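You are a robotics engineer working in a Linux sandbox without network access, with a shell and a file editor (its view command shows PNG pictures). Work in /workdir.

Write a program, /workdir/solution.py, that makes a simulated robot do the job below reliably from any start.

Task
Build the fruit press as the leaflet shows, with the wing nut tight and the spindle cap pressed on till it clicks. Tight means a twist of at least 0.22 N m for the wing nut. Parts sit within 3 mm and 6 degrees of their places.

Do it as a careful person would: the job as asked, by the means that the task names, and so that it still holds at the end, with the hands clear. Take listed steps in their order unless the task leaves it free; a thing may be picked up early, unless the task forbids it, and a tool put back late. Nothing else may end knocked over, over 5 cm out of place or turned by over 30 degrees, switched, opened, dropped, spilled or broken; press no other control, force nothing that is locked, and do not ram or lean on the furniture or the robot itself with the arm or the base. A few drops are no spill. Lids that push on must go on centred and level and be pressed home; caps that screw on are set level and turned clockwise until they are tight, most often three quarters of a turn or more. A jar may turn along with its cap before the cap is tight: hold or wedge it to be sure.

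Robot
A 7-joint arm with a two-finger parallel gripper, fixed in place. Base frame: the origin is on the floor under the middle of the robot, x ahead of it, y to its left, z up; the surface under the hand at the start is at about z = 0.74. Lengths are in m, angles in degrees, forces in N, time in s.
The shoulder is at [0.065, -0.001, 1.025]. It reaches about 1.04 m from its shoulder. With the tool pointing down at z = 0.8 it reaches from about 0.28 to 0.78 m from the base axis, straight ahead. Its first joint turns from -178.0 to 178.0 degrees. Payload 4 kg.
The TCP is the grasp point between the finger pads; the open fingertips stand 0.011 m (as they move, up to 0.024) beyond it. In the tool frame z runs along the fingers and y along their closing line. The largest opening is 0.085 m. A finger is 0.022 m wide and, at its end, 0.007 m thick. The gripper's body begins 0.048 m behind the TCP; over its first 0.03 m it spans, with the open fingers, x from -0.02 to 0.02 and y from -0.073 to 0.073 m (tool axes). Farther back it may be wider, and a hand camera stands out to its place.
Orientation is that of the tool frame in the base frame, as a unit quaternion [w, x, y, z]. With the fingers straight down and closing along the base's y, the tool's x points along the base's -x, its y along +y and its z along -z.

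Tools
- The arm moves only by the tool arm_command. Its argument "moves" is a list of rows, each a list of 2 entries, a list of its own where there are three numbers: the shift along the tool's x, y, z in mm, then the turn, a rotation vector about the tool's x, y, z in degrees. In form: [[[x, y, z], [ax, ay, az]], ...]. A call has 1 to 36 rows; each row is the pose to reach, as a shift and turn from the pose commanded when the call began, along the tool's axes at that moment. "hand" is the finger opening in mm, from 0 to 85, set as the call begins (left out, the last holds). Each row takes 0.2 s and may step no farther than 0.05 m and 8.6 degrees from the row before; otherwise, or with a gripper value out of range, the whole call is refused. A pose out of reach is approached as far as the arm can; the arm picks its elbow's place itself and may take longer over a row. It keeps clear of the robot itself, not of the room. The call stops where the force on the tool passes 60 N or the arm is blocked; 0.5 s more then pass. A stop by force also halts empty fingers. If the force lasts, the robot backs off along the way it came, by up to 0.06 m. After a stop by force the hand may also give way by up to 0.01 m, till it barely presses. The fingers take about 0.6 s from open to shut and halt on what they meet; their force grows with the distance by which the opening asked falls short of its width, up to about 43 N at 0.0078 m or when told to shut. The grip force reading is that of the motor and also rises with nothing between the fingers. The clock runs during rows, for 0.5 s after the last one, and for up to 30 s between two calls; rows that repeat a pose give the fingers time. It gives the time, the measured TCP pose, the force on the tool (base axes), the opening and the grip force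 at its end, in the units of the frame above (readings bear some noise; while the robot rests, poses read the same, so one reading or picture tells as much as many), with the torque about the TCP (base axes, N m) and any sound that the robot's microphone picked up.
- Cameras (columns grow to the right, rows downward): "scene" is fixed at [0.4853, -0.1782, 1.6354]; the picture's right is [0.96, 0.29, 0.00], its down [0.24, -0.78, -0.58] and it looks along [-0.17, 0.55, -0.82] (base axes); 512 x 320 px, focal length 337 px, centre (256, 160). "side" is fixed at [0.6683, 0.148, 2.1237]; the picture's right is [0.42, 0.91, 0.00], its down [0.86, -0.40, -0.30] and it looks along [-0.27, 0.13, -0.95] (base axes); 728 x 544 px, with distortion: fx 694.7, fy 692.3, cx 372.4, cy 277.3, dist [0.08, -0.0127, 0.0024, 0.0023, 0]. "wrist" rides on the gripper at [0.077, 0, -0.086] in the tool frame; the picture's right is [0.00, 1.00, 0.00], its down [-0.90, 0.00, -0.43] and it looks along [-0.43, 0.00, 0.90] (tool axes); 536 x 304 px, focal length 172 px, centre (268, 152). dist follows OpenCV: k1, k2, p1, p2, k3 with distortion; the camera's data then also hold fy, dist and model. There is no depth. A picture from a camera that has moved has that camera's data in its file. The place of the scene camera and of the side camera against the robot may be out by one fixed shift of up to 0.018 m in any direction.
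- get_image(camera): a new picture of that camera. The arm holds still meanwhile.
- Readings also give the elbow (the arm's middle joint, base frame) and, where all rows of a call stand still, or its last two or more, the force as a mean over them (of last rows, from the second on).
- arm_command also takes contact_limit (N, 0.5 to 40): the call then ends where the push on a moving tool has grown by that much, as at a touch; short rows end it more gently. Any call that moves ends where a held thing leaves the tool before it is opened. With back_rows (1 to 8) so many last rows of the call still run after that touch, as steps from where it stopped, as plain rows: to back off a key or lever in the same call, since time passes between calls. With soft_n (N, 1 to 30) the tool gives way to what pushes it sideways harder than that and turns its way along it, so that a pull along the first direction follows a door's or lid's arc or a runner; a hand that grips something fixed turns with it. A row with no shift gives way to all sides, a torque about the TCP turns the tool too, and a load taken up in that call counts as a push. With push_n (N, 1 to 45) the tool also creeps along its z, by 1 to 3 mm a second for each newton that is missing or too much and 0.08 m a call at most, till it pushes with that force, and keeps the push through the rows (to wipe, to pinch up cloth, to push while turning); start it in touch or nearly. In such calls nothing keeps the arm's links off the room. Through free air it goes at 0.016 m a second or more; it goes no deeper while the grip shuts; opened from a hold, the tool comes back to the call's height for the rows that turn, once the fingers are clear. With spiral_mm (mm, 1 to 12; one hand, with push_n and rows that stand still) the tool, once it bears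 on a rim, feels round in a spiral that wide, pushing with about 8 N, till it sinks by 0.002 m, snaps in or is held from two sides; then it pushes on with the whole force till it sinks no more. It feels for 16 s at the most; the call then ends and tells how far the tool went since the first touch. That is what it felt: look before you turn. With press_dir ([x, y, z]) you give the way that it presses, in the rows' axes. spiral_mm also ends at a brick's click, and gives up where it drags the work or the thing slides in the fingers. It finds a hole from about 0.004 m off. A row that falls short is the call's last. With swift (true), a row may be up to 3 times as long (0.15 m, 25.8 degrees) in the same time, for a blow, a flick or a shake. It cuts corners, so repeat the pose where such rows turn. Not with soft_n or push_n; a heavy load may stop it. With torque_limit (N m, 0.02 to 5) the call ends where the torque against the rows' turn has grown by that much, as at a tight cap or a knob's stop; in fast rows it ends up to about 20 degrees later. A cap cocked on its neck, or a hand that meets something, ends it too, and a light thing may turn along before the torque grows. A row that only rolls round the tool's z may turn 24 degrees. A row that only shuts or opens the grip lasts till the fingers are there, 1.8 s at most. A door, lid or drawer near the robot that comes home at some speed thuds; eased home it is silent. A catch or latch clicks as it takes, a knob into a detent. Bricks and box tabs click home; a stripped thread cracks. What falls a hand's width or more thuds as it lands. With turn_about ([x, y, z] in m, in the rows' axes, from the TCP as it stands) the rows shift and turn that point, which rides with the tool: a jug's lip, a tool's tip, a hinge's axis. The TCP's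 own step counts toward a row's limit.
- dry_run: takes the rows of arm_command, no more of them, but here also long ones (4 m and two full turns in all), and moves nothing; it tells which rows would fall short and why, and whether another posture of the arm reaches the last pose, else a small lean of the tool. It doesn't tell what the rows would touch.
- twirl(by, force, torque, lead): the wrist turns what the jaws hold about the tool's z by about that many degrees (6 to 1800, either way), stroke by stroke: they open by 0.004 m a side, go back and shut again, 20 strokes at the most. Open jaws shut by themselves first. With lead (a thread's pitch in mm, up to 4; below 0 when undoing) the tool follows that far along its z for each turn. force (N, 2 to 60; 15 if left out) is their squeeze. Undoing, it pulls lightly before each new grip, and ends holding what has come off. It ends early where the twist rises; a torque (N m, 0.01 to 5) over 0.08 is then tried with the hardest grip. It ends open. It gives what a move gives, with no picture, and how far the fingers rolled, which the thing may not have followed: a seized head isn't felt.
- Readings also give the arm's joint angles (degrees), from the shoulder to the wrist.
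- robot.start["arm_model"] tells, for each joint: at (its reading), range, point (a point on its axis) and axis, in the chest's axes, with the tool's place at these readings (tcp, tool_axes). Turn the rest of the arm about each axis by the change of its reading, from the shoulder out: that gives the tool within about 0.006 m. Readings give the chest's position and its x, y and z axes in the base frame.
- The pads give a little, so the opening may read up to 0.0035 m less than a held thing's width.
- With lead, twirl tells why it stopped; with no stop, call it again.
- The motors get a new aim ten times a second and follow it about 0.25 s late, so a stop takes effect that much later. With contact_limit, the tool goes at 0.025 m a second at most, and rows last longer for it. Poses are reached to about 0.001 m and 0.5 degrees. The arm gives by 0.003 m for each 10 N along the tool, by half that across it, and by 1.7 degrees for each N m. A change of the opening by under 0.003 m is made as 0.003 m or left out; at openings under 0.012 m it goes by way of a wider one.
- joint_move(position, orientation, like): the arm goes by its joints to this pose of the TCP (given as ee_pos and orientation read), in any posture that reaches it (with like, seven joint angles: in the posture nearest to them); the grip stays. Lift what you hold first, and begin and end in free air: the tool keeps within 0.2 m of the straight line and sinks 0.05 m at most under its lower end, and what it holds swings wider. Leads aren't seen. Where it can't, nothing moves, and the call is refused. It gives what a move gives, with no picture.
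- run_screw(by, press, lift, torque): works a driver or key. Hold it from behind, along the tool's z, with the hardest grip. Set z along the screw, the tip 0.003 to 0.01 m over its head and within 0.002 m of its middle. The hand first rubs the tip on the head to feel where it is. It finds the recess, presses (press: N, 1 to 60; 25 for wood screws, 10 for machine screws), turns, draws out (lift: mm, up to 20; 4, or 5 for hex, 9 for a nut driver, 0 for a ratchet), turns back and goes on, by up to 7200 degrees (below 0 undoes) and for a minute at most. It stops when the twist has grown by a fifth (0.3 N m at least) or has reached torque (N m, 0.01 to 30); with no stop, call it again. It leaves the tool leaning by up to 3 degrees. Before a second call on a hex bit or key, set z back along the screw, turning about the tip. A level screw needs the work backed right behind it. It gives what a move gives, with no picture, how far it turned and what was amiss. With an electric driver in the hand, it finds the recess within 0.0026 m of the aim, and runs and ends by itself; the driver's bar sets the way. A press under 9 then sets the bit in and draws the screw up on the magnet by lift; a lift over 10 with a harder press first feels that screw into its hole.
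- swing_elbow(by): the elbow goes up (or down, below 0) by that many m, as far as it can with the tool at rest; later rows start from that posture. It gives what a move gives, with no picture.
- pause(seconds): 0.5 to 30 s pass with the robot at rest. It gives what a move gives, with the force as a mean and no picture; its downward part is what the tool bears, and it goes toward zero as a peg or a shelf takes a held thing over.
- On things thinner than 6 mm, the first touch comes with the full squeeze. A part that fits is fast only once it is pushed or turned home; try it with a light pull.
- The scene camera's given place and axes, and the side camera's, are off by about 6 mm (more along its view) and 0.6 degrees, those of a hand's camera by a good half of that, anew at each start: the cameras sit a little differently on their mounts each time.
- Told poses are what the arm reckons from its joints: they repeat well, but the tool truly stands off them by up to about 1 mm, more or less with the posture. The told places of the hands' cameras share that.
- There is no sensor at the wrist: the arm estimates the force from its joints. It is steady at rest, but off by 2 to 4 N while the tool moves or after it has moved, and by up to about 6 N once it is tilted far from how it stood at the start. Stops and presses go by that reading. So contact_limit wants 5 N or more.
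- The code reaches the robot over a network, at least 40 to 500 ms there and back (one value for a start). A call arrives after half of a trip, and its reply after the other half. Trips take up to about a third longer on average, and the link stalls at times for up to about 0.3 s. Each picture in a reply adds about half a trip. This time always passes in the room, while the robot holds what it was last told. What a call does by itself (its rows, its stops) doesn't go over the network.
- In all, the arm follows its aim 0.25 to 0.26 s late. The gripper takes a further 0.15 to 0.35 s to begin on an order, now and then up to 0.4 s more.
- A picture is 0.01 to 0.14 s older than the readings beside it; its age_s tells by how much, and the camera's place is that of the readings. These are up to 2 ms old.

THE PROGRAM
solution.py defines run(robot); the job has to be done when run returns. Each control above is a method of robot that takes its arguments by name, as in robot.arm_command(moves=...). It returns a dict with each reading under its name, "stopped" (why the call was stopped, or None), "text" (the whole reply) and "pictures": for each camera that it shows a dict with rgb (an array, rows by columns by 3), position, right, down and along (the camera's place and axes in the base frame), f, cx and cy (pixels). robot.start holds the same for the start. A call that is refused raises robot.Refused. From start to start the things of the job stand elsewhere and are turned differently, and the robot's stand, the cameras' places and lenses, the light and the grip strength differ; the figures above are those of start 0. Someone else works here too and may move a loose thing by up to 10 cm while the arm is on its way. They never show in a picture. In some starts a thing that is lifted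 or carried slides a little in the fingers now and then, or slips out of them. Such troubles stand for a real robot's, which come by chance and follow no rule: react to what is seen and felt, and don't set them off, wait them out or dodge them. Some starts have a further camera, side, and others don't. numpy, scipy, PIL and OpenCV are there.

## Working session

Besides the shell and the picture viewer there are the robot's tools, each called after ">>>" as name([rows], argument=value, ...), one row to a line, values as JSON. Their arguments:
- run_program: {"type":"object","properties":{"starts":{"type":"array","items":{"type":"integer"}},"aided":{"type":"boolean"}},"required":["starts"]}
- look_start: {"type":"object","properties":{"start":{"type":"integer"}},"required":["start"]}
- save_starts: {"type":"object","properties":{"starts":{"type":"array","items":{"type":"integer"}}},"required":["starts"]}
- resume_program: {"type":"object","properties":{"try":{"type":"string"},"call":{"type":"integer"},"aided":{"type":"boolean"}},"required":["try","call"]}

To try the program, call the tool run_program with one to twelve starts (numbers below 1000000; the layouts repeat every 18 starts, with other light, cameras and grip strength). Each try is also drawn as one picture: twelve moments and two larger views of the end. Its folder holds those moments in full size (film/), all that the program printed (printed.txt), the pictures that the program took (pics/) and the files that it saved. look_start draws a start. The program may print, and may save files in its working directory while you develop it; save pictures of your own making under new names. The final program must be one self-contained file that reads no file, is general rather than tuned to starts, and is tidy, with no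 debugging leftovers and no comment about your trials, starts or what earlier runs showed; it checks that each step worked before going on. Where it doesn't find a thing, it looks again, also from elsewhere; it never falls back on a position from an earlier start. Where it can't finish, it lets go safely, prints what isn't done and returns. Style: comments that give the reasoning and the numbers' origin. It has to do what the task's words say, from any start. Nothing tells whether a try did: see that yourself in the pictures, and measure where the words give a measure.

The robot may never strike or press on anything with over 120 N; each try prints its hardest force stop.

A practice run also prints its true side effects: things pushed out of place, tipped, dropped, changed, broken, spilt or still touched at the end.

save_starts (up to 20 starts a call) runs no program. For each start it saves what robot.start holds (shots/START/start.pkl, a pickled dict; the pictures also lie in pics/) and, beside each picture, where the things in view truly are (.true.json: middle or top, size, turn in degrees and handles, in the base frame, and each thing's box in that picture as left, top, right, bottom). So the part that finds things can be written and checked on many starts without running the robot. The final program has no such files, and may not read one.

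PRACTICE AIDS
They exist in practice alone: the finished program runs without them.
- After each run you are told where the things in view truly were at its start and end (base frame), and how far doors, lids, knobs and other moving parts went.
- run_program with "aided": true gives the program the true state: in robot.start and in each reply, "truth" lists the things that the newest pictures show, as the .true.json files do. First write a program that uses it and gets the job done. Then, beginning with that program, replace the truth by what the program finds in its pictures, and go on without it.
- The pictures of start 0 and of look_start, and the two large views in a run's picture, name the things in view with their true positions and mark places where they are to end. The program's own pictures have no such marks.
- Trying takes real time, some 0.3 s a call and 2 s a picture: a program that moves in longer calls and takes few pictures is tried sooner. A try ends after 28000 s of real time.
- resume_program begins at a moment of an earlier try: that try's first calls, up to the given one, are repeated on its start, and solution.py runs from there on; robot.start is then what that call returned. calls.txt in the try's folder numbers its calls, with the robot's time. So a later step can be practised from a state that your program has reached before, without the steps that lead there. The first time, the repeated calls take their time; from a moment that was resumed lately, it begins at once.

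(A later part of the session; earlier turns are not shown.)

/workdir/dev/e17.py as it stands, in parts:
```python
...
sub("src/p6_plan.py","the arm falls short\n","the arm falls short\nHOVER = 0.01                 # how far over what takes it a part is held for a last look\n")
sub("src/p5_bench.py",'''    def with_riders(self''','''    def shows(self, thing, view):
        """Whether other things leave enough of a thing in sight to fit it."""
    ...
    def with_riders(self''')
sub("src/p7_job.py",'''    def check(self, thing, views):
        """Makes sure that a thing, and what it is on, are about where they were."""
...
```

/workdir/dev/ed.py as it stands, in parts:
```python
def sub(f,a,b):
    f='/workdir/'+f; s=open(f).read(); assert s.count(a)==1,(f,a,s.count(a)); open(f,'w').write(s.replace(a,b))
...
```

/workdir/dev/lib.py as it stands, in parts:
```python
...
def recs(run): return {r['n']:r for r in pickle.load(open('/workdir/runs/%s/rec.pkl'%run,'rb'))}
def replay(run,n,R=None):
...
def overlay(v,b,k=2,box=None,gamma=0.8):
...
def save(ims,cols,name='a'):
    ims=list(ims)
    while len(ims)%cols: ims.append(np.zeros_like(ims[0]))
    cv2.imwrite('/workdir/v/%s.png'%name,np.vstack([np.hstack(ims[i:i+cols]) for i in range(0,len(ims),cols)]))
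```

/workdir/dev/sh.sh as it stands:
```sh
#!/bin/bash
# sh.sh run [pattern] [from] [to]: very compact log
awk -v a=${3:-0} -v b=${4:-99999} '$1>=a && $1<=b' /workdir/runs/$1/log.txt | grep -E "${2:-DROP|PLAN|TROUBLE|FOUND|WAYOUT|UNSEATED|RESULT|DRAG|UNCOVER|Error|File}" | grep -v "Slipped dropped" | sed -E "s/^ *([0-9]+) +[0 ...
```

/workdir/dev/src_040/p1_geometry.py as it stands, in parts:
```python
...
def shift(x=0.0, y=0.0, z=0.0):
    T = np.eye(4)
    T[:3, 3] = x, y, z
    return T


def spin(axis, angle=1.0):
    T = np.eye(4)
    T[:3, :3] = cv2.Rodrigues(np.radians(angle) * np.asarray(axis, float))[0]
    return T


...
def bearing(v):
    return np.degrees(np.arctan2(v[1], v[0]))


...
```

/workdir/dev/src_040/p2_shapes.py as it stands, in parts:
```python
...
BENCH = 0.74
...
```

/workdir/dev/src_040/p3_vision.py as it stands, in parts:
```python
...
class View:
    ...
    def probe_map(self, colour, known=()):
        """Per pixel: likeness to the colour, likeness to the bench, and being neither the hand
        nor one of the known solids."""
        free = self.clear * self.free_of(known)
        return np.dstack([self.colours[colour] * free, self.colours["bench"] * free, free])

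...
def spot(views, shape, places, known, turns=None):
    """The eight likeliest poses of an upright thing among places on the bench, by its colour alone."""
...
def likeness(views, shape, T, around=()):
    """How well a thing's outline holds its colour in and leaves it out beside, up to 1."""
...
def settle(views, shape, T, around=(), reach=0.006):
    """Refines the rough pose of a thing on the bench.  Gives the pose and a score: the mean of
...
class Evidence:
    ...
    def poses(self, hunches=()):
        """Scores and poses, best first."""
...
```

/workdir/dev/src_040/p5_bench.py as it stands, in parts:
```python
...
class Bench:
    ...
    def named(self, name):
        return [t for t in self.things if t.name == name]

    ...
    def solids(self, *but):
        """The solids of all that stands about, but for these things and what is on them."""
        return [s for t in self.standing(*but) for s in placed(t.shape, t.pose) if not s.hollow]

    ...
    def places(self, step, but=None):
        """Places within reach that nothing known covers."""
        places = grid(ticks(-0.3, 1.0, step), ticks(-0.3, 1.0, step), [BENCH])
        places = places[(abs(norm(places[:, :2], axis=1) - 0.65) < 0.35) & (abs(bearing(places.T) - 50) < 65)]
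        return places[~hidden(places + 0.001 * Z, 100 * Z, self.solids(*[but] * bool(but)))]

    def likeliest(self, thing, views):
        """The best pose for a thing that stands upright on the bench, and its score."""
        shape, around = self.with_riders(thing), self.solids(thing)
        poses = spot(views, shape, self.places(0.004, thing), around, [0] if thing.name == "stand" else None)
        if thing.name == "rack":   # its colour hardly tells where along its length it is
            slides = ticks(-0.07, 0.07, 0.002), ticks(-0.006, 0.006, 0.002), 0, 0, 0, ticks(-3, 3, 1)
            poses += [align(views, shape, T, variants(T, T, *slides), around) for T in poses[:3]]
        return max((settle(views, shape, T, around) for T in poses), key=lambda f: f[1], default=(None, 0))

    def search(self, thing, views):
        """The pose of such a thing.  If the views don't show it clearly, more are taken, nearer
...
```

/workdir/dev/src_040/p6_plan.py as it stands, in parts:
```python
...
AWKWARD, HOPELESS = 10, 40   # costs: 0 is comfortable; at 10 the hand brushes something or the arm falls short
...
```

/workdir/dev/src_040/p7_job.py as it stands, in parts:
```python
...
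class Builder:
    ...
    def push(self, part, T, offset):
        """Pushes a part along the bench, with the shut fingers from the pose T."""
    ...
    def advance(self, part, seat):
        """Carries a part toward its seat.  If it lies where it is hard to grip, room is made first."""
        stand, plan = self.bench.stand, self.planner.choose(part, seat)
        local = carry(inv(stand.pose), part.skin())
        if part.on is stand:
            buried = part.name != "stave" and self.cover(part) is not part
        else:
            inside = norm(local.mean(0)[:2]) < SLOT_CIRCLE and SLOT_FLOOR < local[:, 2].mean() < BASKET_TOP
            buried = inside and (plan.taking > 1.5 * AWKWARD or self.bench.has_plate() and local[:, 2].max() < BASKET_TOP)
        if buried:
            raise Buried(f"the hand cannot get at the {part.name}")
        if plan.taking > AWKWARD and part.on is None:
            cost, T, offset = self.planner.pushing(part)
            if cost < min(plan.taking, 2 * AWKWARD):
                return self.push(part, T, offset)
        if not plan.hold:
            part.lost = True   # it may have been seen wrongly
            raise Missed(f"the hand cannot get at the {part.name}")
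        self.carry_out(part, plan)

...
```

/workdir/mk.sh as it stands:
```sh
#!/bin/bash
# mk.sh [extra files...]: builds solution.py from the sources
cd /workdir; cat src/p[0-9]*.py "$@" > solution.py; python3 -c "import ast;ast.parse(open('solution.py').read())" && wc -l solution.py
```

View /workdir/runs/040_start5022/film.png

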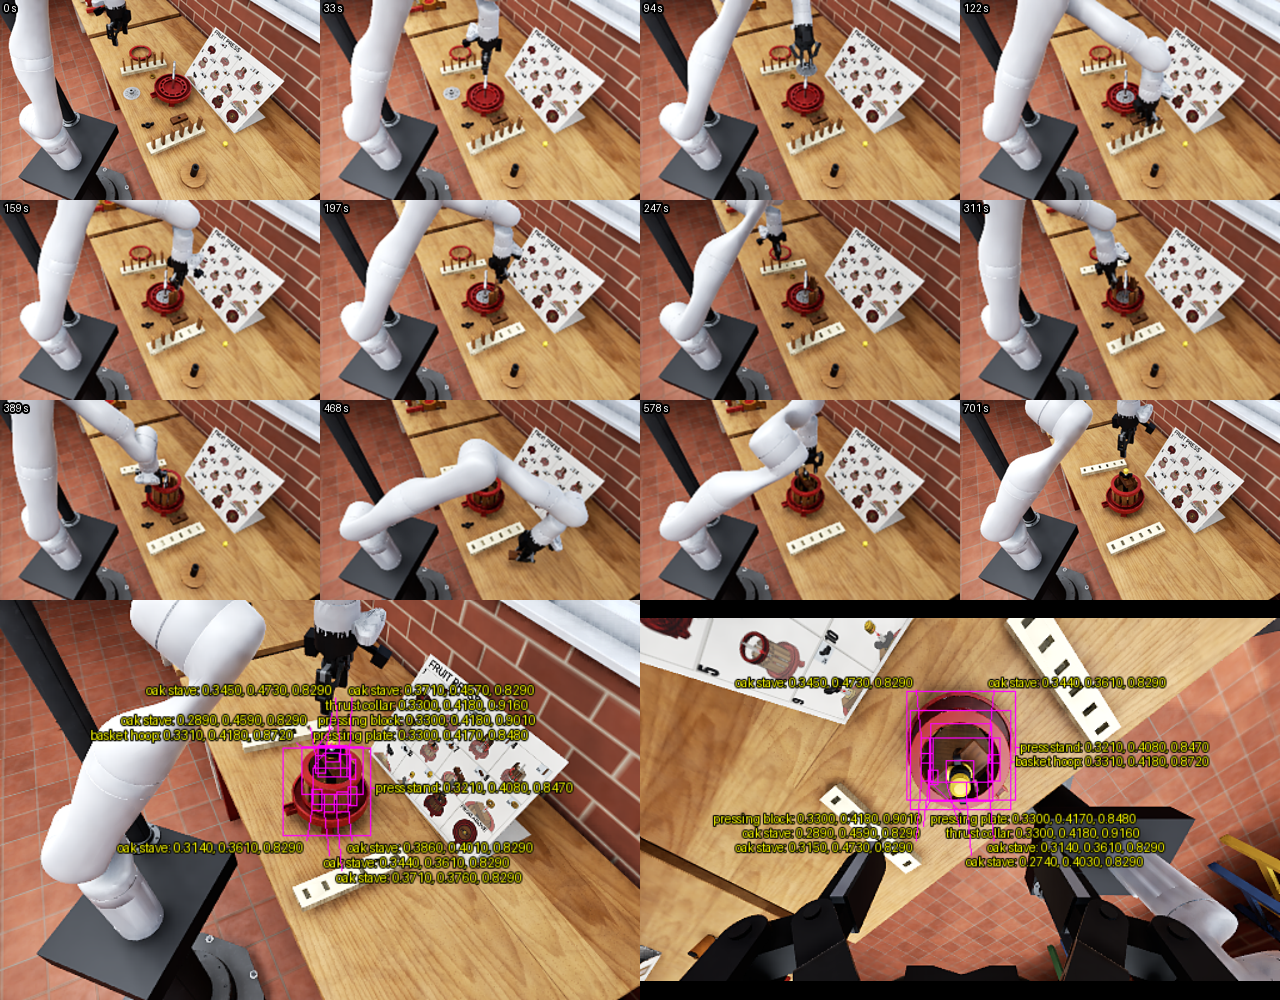

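```bash
cd /workdir/dev; grep SURVEY ../runs/040_start5023/log.txt; W=170 ./sh.sh 040_start5023 "." 222 228;  W=170 ./sh.sh 040_start5023 "guesses|FOUND|follow" 228 246; python3 - <<'E'
from lib import *
run='040_start5023'; R=recs(run); ns=list(R)[:9]; print(ns)
v,b=replay(run,list(R)[9],R); ims=[]
for n in ns[:6]:
    v,_=replay(run,n,R); b.arm.pose=v.tool; im=overlay(v,b,k=1); ims.append(im)
save(ims,3)
E
```

```text
 39 110.3 SURVEY [ 4.71 -1.87  0.32  0.02 -0.18  0.05] [('stand', [0.377, 0.505]), ('leaflet', [0.606, 0.678]), ('hoop', [0.05, 0.777]), ('rack', [0.571, 0.344]), ('rack', [0.161, 0.631]), ('disc', [0.388, 0.212]), ('plate', [0.641, 0.153]), ('block', [0.658, 0.388]), ('nut', [0.506, 0.117]), ('cap', [0.745, 0.259]), ('collar', [0.014, 0.632])]
222 send 9 .085 [.3773 .5032 .9944] err [-.5 -.6 -.2] .2 F [.5 .5 .0] Tz -.02 gap .0848 
223 follow stand True share .7 ([.4 -.8 -.0] [-.0 -.0 .0]) [.377 .5044 .8471] 
223 follow plate True share .73 ([.1 -.2 -.4] [.0 .0 .0]) [.3771 .5046 .8477] 
223 SEATED plate ([-.1 -.1 -.4] [.0 -.0 -75.0])
223 PLAN block none
223 DRAGPLAN block 19.3 (0 ([.6226 .3393 .767 ]) ([.0689 .0579 . ])) 2.4s
223 DRAG block
224 send 18 0 [.6229 .3396 .8072] err [.3 .3 .2] .3 F [.5 1.2 .2] Tz -.04 gap .0 
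225 send 9 - CL9 [.6237 .3396 .7673] err [1.1 .3 .3] .3 F [.7 .8 .7] Tz -.07 gap .0 
226 send 8 - CL9 [.6926 .3975 .7686] err [1.0 .3 1.6] .2 F [.2 -.9 -.1] Tz -.24 gap .0 
227 send 4 - [.6896 .3958 .8078] err [.1 .4 .9] .2 F [-.3 .3 -.2] Tz -.16 gap .0 
227 block ... [.7272 .4454 .75 ] 0 
228 send 16 .085 [.7151 .3867 1.0115] err [-.4 .1 1.5] .3 F [-.7 .0 -.2] Tz -.15 gap .0851 
235 follow rack True share .89 ([-.6 .3 .0] [.0 .0 -.2]) [.5706 .3433 .751 ] 
235 follow cap True share (.86 .83) ([-.2 -.5 .0] [.0 .0 .0]) [.7452 .2582 .75 ] 
235 guesses .24 [229 231 233 235] [.727 .445 .74 ] [(.72 [.562 .461 .75] 0 -)
243 guesses .09 [237 239 241 243] [.562 .461 .75 ] [(.55 [.562 .461 .75] 0 -)
243 block FOUND [.5623 .4613 .75 ] 0 (- -)
245 follow block True share (.83 .69) ([-.1 -.2 .0] [.0 .0 .2]) [.5625 .4612 .75 ] 
[2, 4, 6, 8, 10, 12, 14, 16, 18]
```

View /workdir/v/a.png

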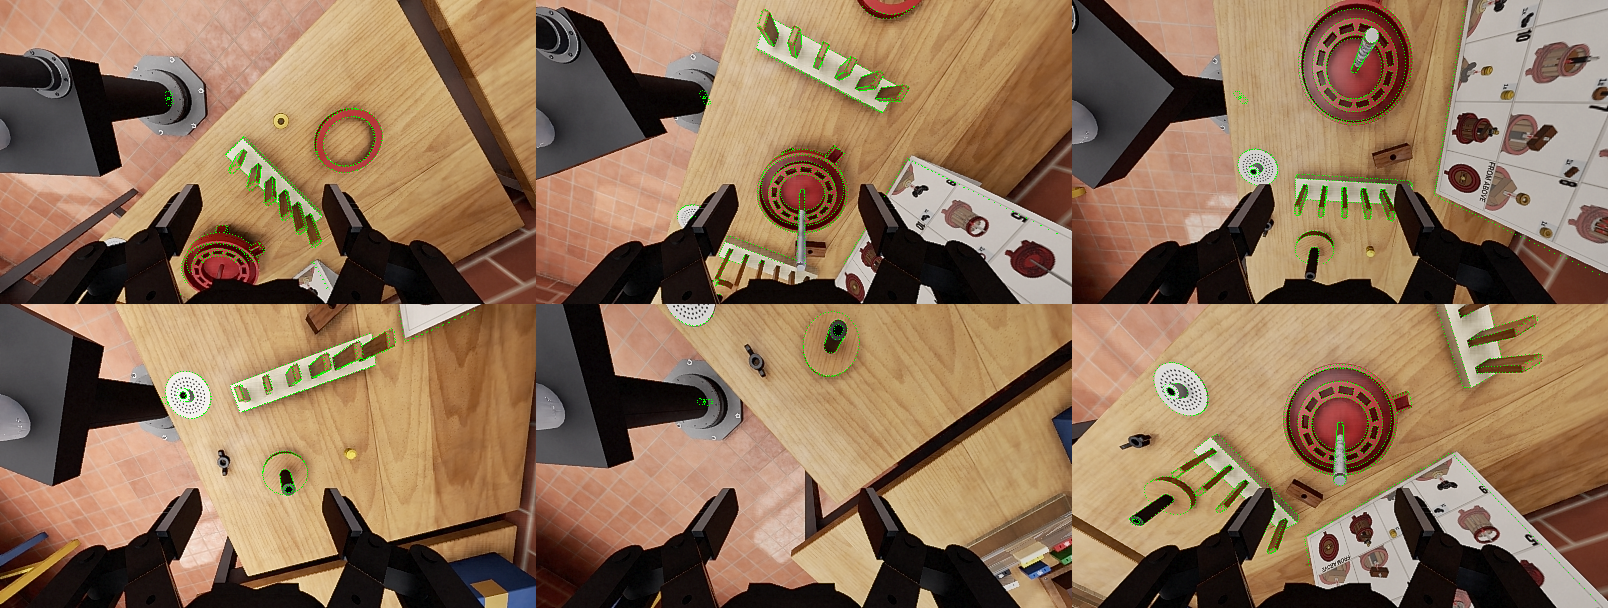

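```bash
cd /workdir/dev; cat t35.py; cat > t54.py <<'E'
from lib import *
run='040_start5023'; R=recs(run); ns=list(R)
views=[replay(run,n,R)[0] for n in ns[:9]]
_,b=replay(run,ns[9],R); print([t.name for t in b.things])
blk=b.named('block')[0]; shape=blk.shape; around=b.solids(blk)
pl=b.places(0.004,blk); print(norm(pl[:,:2]-(0.562,0.46),axis=1).min())
for T in spot(views,shape,pl,around):
    P,s=settle(views,shape,T,around); print(T[:2,3],round(bearing(T[:3,0])),P[:2,3],round(bearing(P[:3,0])),round(s,2),round(likeness(views,shape,P,around),2))
T=shift(0.562,0.46,BENCH)@spin(Z,67); P,s=settle(views,shape,T,around); print('true',P[:2,3],s,likeness(views,shape,P,around))
ims=[]
for v in (views[2],views[3],views[5]):
    pm=v.probe_map('wood',around); ims+= [v.rgb[...,::-1],(255*pm).astype(np.uint8)[...,::-1]]
save(ims,2)
E
python3 t54.py
```

```text
# replays the survey on recorded runs, prints every candidate's score for each thing
from lib import *
import lib
def survey(run,verbose=True):
    R=recs(run); ns=sorted(R); fs=wrist(run)[-len(R):]
    def view(i):
        p=json.load(open(fs[i][:-4]+'.json')); p['rgb']=cv2.imread(fs[i])[...,::-1].copy(); r=R[ns[i]]
        return View(p,r['tool'],r['gap'],b.arm.mount)
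    b=Bench(fakearm(run)); it=iter(range(len(ns)))
    b.sweep=lambda radius=0.6:[view(next(it)) for _ in range(5)]
    b.look_round=lambda *a:[view(next(it)) for _ in range(4)]
    log=[]; old=lib.settle
    def st(views,shape,T,*a,**k):
        r=old(views,shape,T,*a,**k); log.append((shape,r)); return r
    lib.settle=st
    try: b.survey()
    finally: lib.settle=old
    return b,log
if __name__=='__main__':
  for run in sys.argv[1:]:
    t0=time.time()
    try: b,log=survey(run)
    except Exception as e: print(run,'FAIL',e); continue
    tr=truth(int(run.split('start')[-1])); out=[]
    for t in b.things:
        if t.name in('leaflet','stave'): continue
        C=[(s,T) for sh,(T,s) in log if sh[0] is t.shape[0]]
        me=max((s for s,T in C if apart(T,t.pose)<0.003),default=0)
        others=[s for s,T in C if all(apart(T,o.pose)>0.008 for o in b.named(t.name))]
        if t.name=='rack': e=max(min(apart(raised(s.pose,0),P) for s in b.named('stave')) for P in tr['stave'] if apart(P,t.pose)<0.17)
        elif t.name in tr: e=norm((tr[t.name][0]-t.pose)[:2,3])
        else: e=0
        out.append('%s %.0f/%.0f%s'%(t.name[:3],100*me,100*max(others,default=0),' ERR%.0f'%(1e3*e) if e>0.005 else ''))
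    print(run[2:].replace('_start','.'),*out,'%.0fs'%(time.time()-t0),flush=True)
['stand', 'leaflet', 'hoop', 'rack', 'stave', 'stave', 'stave', 'stave', 'stave', 'stave', 'rack', 'stave', 'stave', 'stave', 'stave', 'stave', 'stave', 'disc', 'plate', 'block']
0.0020000000000000018
[0.664 0.384] 86 [0.6552 0.384 ] 73 0.35 0.34
[0.64  0.356] 4 [0.6315 0.3616] 14 0.32 0.31
[0.452 0.576] 122 [0.445  0.5691] 117 0.09 -0.13
[0.268 0.72 ] 32 [0.2613 0.7185] 24 0.38 0.41
[0.58  0.432] 40 [0.5755 0.4384] 32 0.34 0.24
[0.556 0.464] 32 [0.5619 0.4628] 46 0.35 0.17
[-0.016  0.756] 86 [-0.0094  0.759 ] 102 0.34 0.31
[0.296 0.552] 40 [0.304 0.548] 47 0.37 0.34
true [0.5621 0.4621] 0.557976251597079 0.1743794694862929
```

View /workdir/v/a.png

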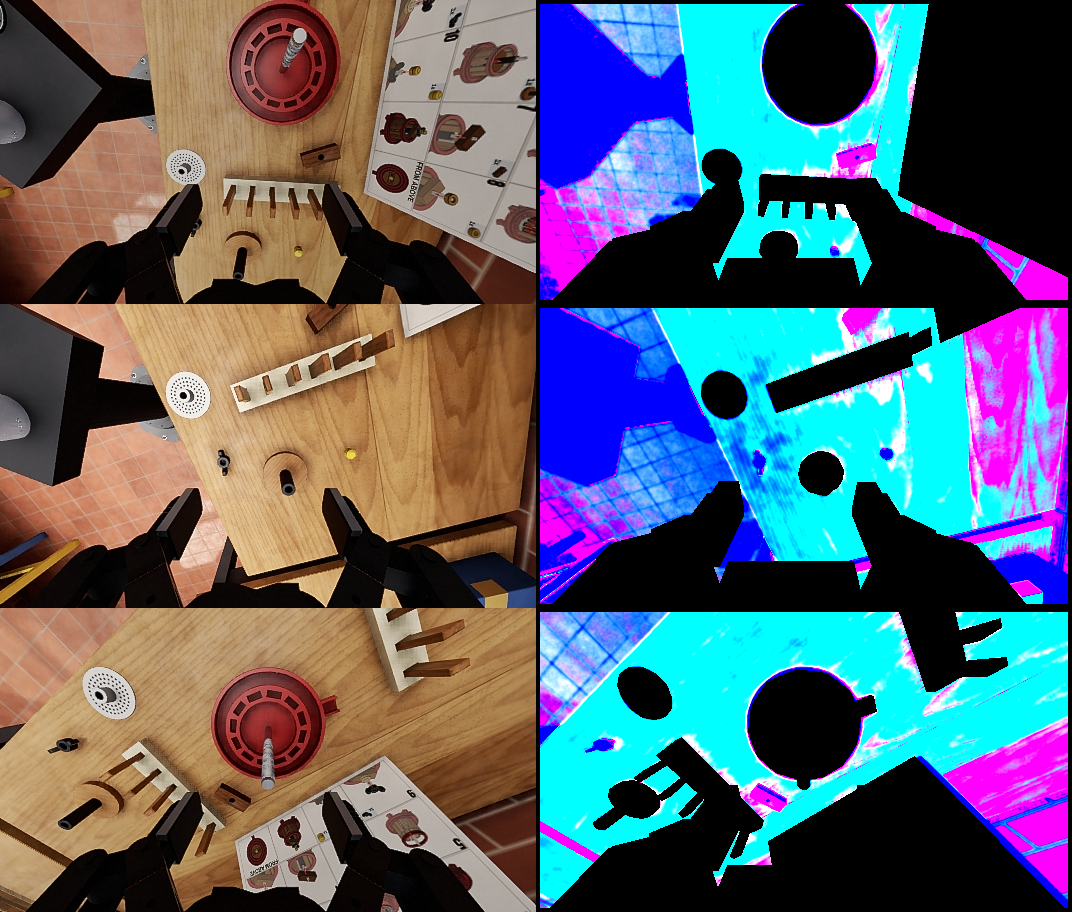

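```bash
cd /workdir/dev; cat > e18.py <<'E'
from ed import *
sub("src/p5_bench.py",'''for T in poses[:3]]
''','''for T in poses[:3]]
        if thing.name == "block":   # a ruddy shadow beside it hides how it is turned
            poses += [T @ spin(Z, a) for T in poses for a in range(30, 180, 30)]
''')
sub("src/p7_job.py",'''            if cost < min(plan.taking, 2 * AWKWARD):
                return self.push(part, T, offset)
''','''            if cost < min(plan.taking, 2 * AWKWARD):
                part.lost = True   # it is looked for after a push, and also before one if it was seen only from afar
                return self.push(part, T, offset) if part.finds else None
''')
E
python3 e18.py; (python3 t35.py $(cd ../runs; ls -d 040_*) > /tmp/a.txt 2>&1 &  python3 t35.py $(cd ../runs; ls -d 039_*) > /tmp/b.txt 2>&1; wait); cat /tmp/a.txt /tmp/b.txt
```

```text
Still running in the background as job /tmp/bash_jobs.1000/002dc84369d6 (pid 12274).
```

```bash
cat /tmp/a.txt /tmp/b.txt
```

```text
0.113 sta 0/22 hoo 85/14 rac 82/54 rac 78/54 dis 88/29 pla 87/50 blo 77/45 nut 74/39 cap 72/41 col 78/29 53s
0.5009 sta 55/22 hoo 82/15 rac 80/54 rac 78/54 dis 90/27 pla 85/57 blo 76/40 nut 74/33 cap 77/36 col 78/34 54s
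0.5010 sta 77/22 hoo 88/17 rac 80/68 rac 79/68 dis 85/27 pla 83/35 blo 89/37 nut 66/33 cap 83/36 col 69/32 58s
0.5011 sta 76/25 hoo 89/15 rac 80/65 rac 78/65 dis 89/29 pla 84/32 blo 73/37 nut 71/33 cap 84/29 col 84/27 54s
0.5012 sta 0/20 hoo 88/16 rac 81/61 rac 77/61 dis 88/29 pla 77/35 blo 89/41 nut 69/38 cap 80/28 col 85/25 54s
0.5013 sta 0/26 hoo 80/15 rac 79/66 rac 77/66 dis 88/29 pla 83/40 blo 74/40 nut 70/28 cap 88/39 col 84/33 51s
0.5014 sta 65/18 hoo 78/13 rac 80/60 rac 76/60 dis 86/26 pla 74/32 blo 80/39 nut 59/28 cap 74/27 col 70/34 59s
0.5015 sta 64/21 hoo 81/12 rac 81/66 rac 77/66 dis 88/27 pla 86/30 blo 79/39 nut 70/29 cap 89/35 col 84/19 51s
0.5022 sta 56/25 ERR72 hoo 79/20 rac 83/57 rac 81/57 dis 85/25 pla 81/14 blo 72/42 nut 63/35 cap 79/44 col 86/27 97s
0.5023 sta 0/27 hoo 86/21 rac 80/61 rac 79/61 dis 87/29 pla 82/34 blo 56/38 nut 71/37 cap 82/44 col 68/32 59s
0.5024 sta 72/20 hoo 86/13 rac 80/62 rac 76/62 dis 88/22 pla 82/28 blo 76/35 nut 65/24 cap 80/40 col 82/25 59s
0.5025 sta 72/19 hoo 87/8 rac 82/60 rac 71/60 dis 89/16 pla 81/32 blo 91/38 nut 70/32 cap 78/27 col 73/41 56s
9.5004 sta 69/27 hoo 80/20 rac 81/52 rac 80/52 dis 89/32 pla 86/28 blo 83/46 nut 74/28 cap 83/34 col 84/32 52s
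9.5005 sta 73/26 hoo 87/22 rac 84/54 rac 83/54 dis 89/29 pla 86/32 blo 77/40 nut 74/33 cap 78/47 col 73/36 56s
9.5006 sta 78/27 hoo 87/21 rac 79/64 rac 77/64 dis 82/29 pla 86/35 blo 77/37 nut 70/37 cap 87/38 col 83/24 62s
9.5007 sta 0/26 hoo 89/17 rac 86/62 rac 75/62 dis 89/25 pla 89/36 blo 92/39 nut 77/33 cap 80/32 col 84/42 53s
9.5008 sta 0/22 hoo 87/18 rac 84/56 rac 78/56 dis 85/27 pla 84/39 blo 73/37 nut 73/33 cap 83/39 col 84/26 51s
9.5009 sta 59/22 hoo 81/15 rac 79/54 rac 77/54 dis 90/29 pla 85/55 blo 77/43 nut 77/30 cap 78/37 col 77/34 55s
9.5016 sta 75/29 hoo 84/26 rac 85/49 rac 79/49 dis 91/30 pla 89/29 blo 90/36 nut 71/41 cap 89/41 col 83/20 53s
9.5017 sta 75/26 hoo 84/18 rac 83/66 rac 75/66 dis 90/28 pla 82/38 blo 81/40 nut 74/39 cap 83/28 col 85/31 53s
9.5018 sta 0/17 hoo 84/12 rac 79/53 rac 77/53 dis 86/18 pla 76/34 blo 72/35 nut 63/29 cap 64/39 col 75/26 51s
9.5019 sta 0/24 hoo 84/15 rac 80/57 rac 80/57 dis 90/25 pla 86/32 blo 84/38 nut 76/32 cap 84/47 col 83/27 56s
9.5020 sta 0/20 hoo 85/14 rac 83/62 rac 75/62 dis 89/27 pla 79/19 blo 74/38 nut 70/26 cap 82/42 col 84/29 54s
9.5021 sta 71/21 hoo 85/11 rac 83/70 rac 83/70 dis 88/22 pla 78/28 blo 83/32 nut 73/27 cap 78/49 col 86/31 56s
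```

```bash
cd /workdir; ./mk.sh dev/hook.py
```

```text
2136 solution.py
```

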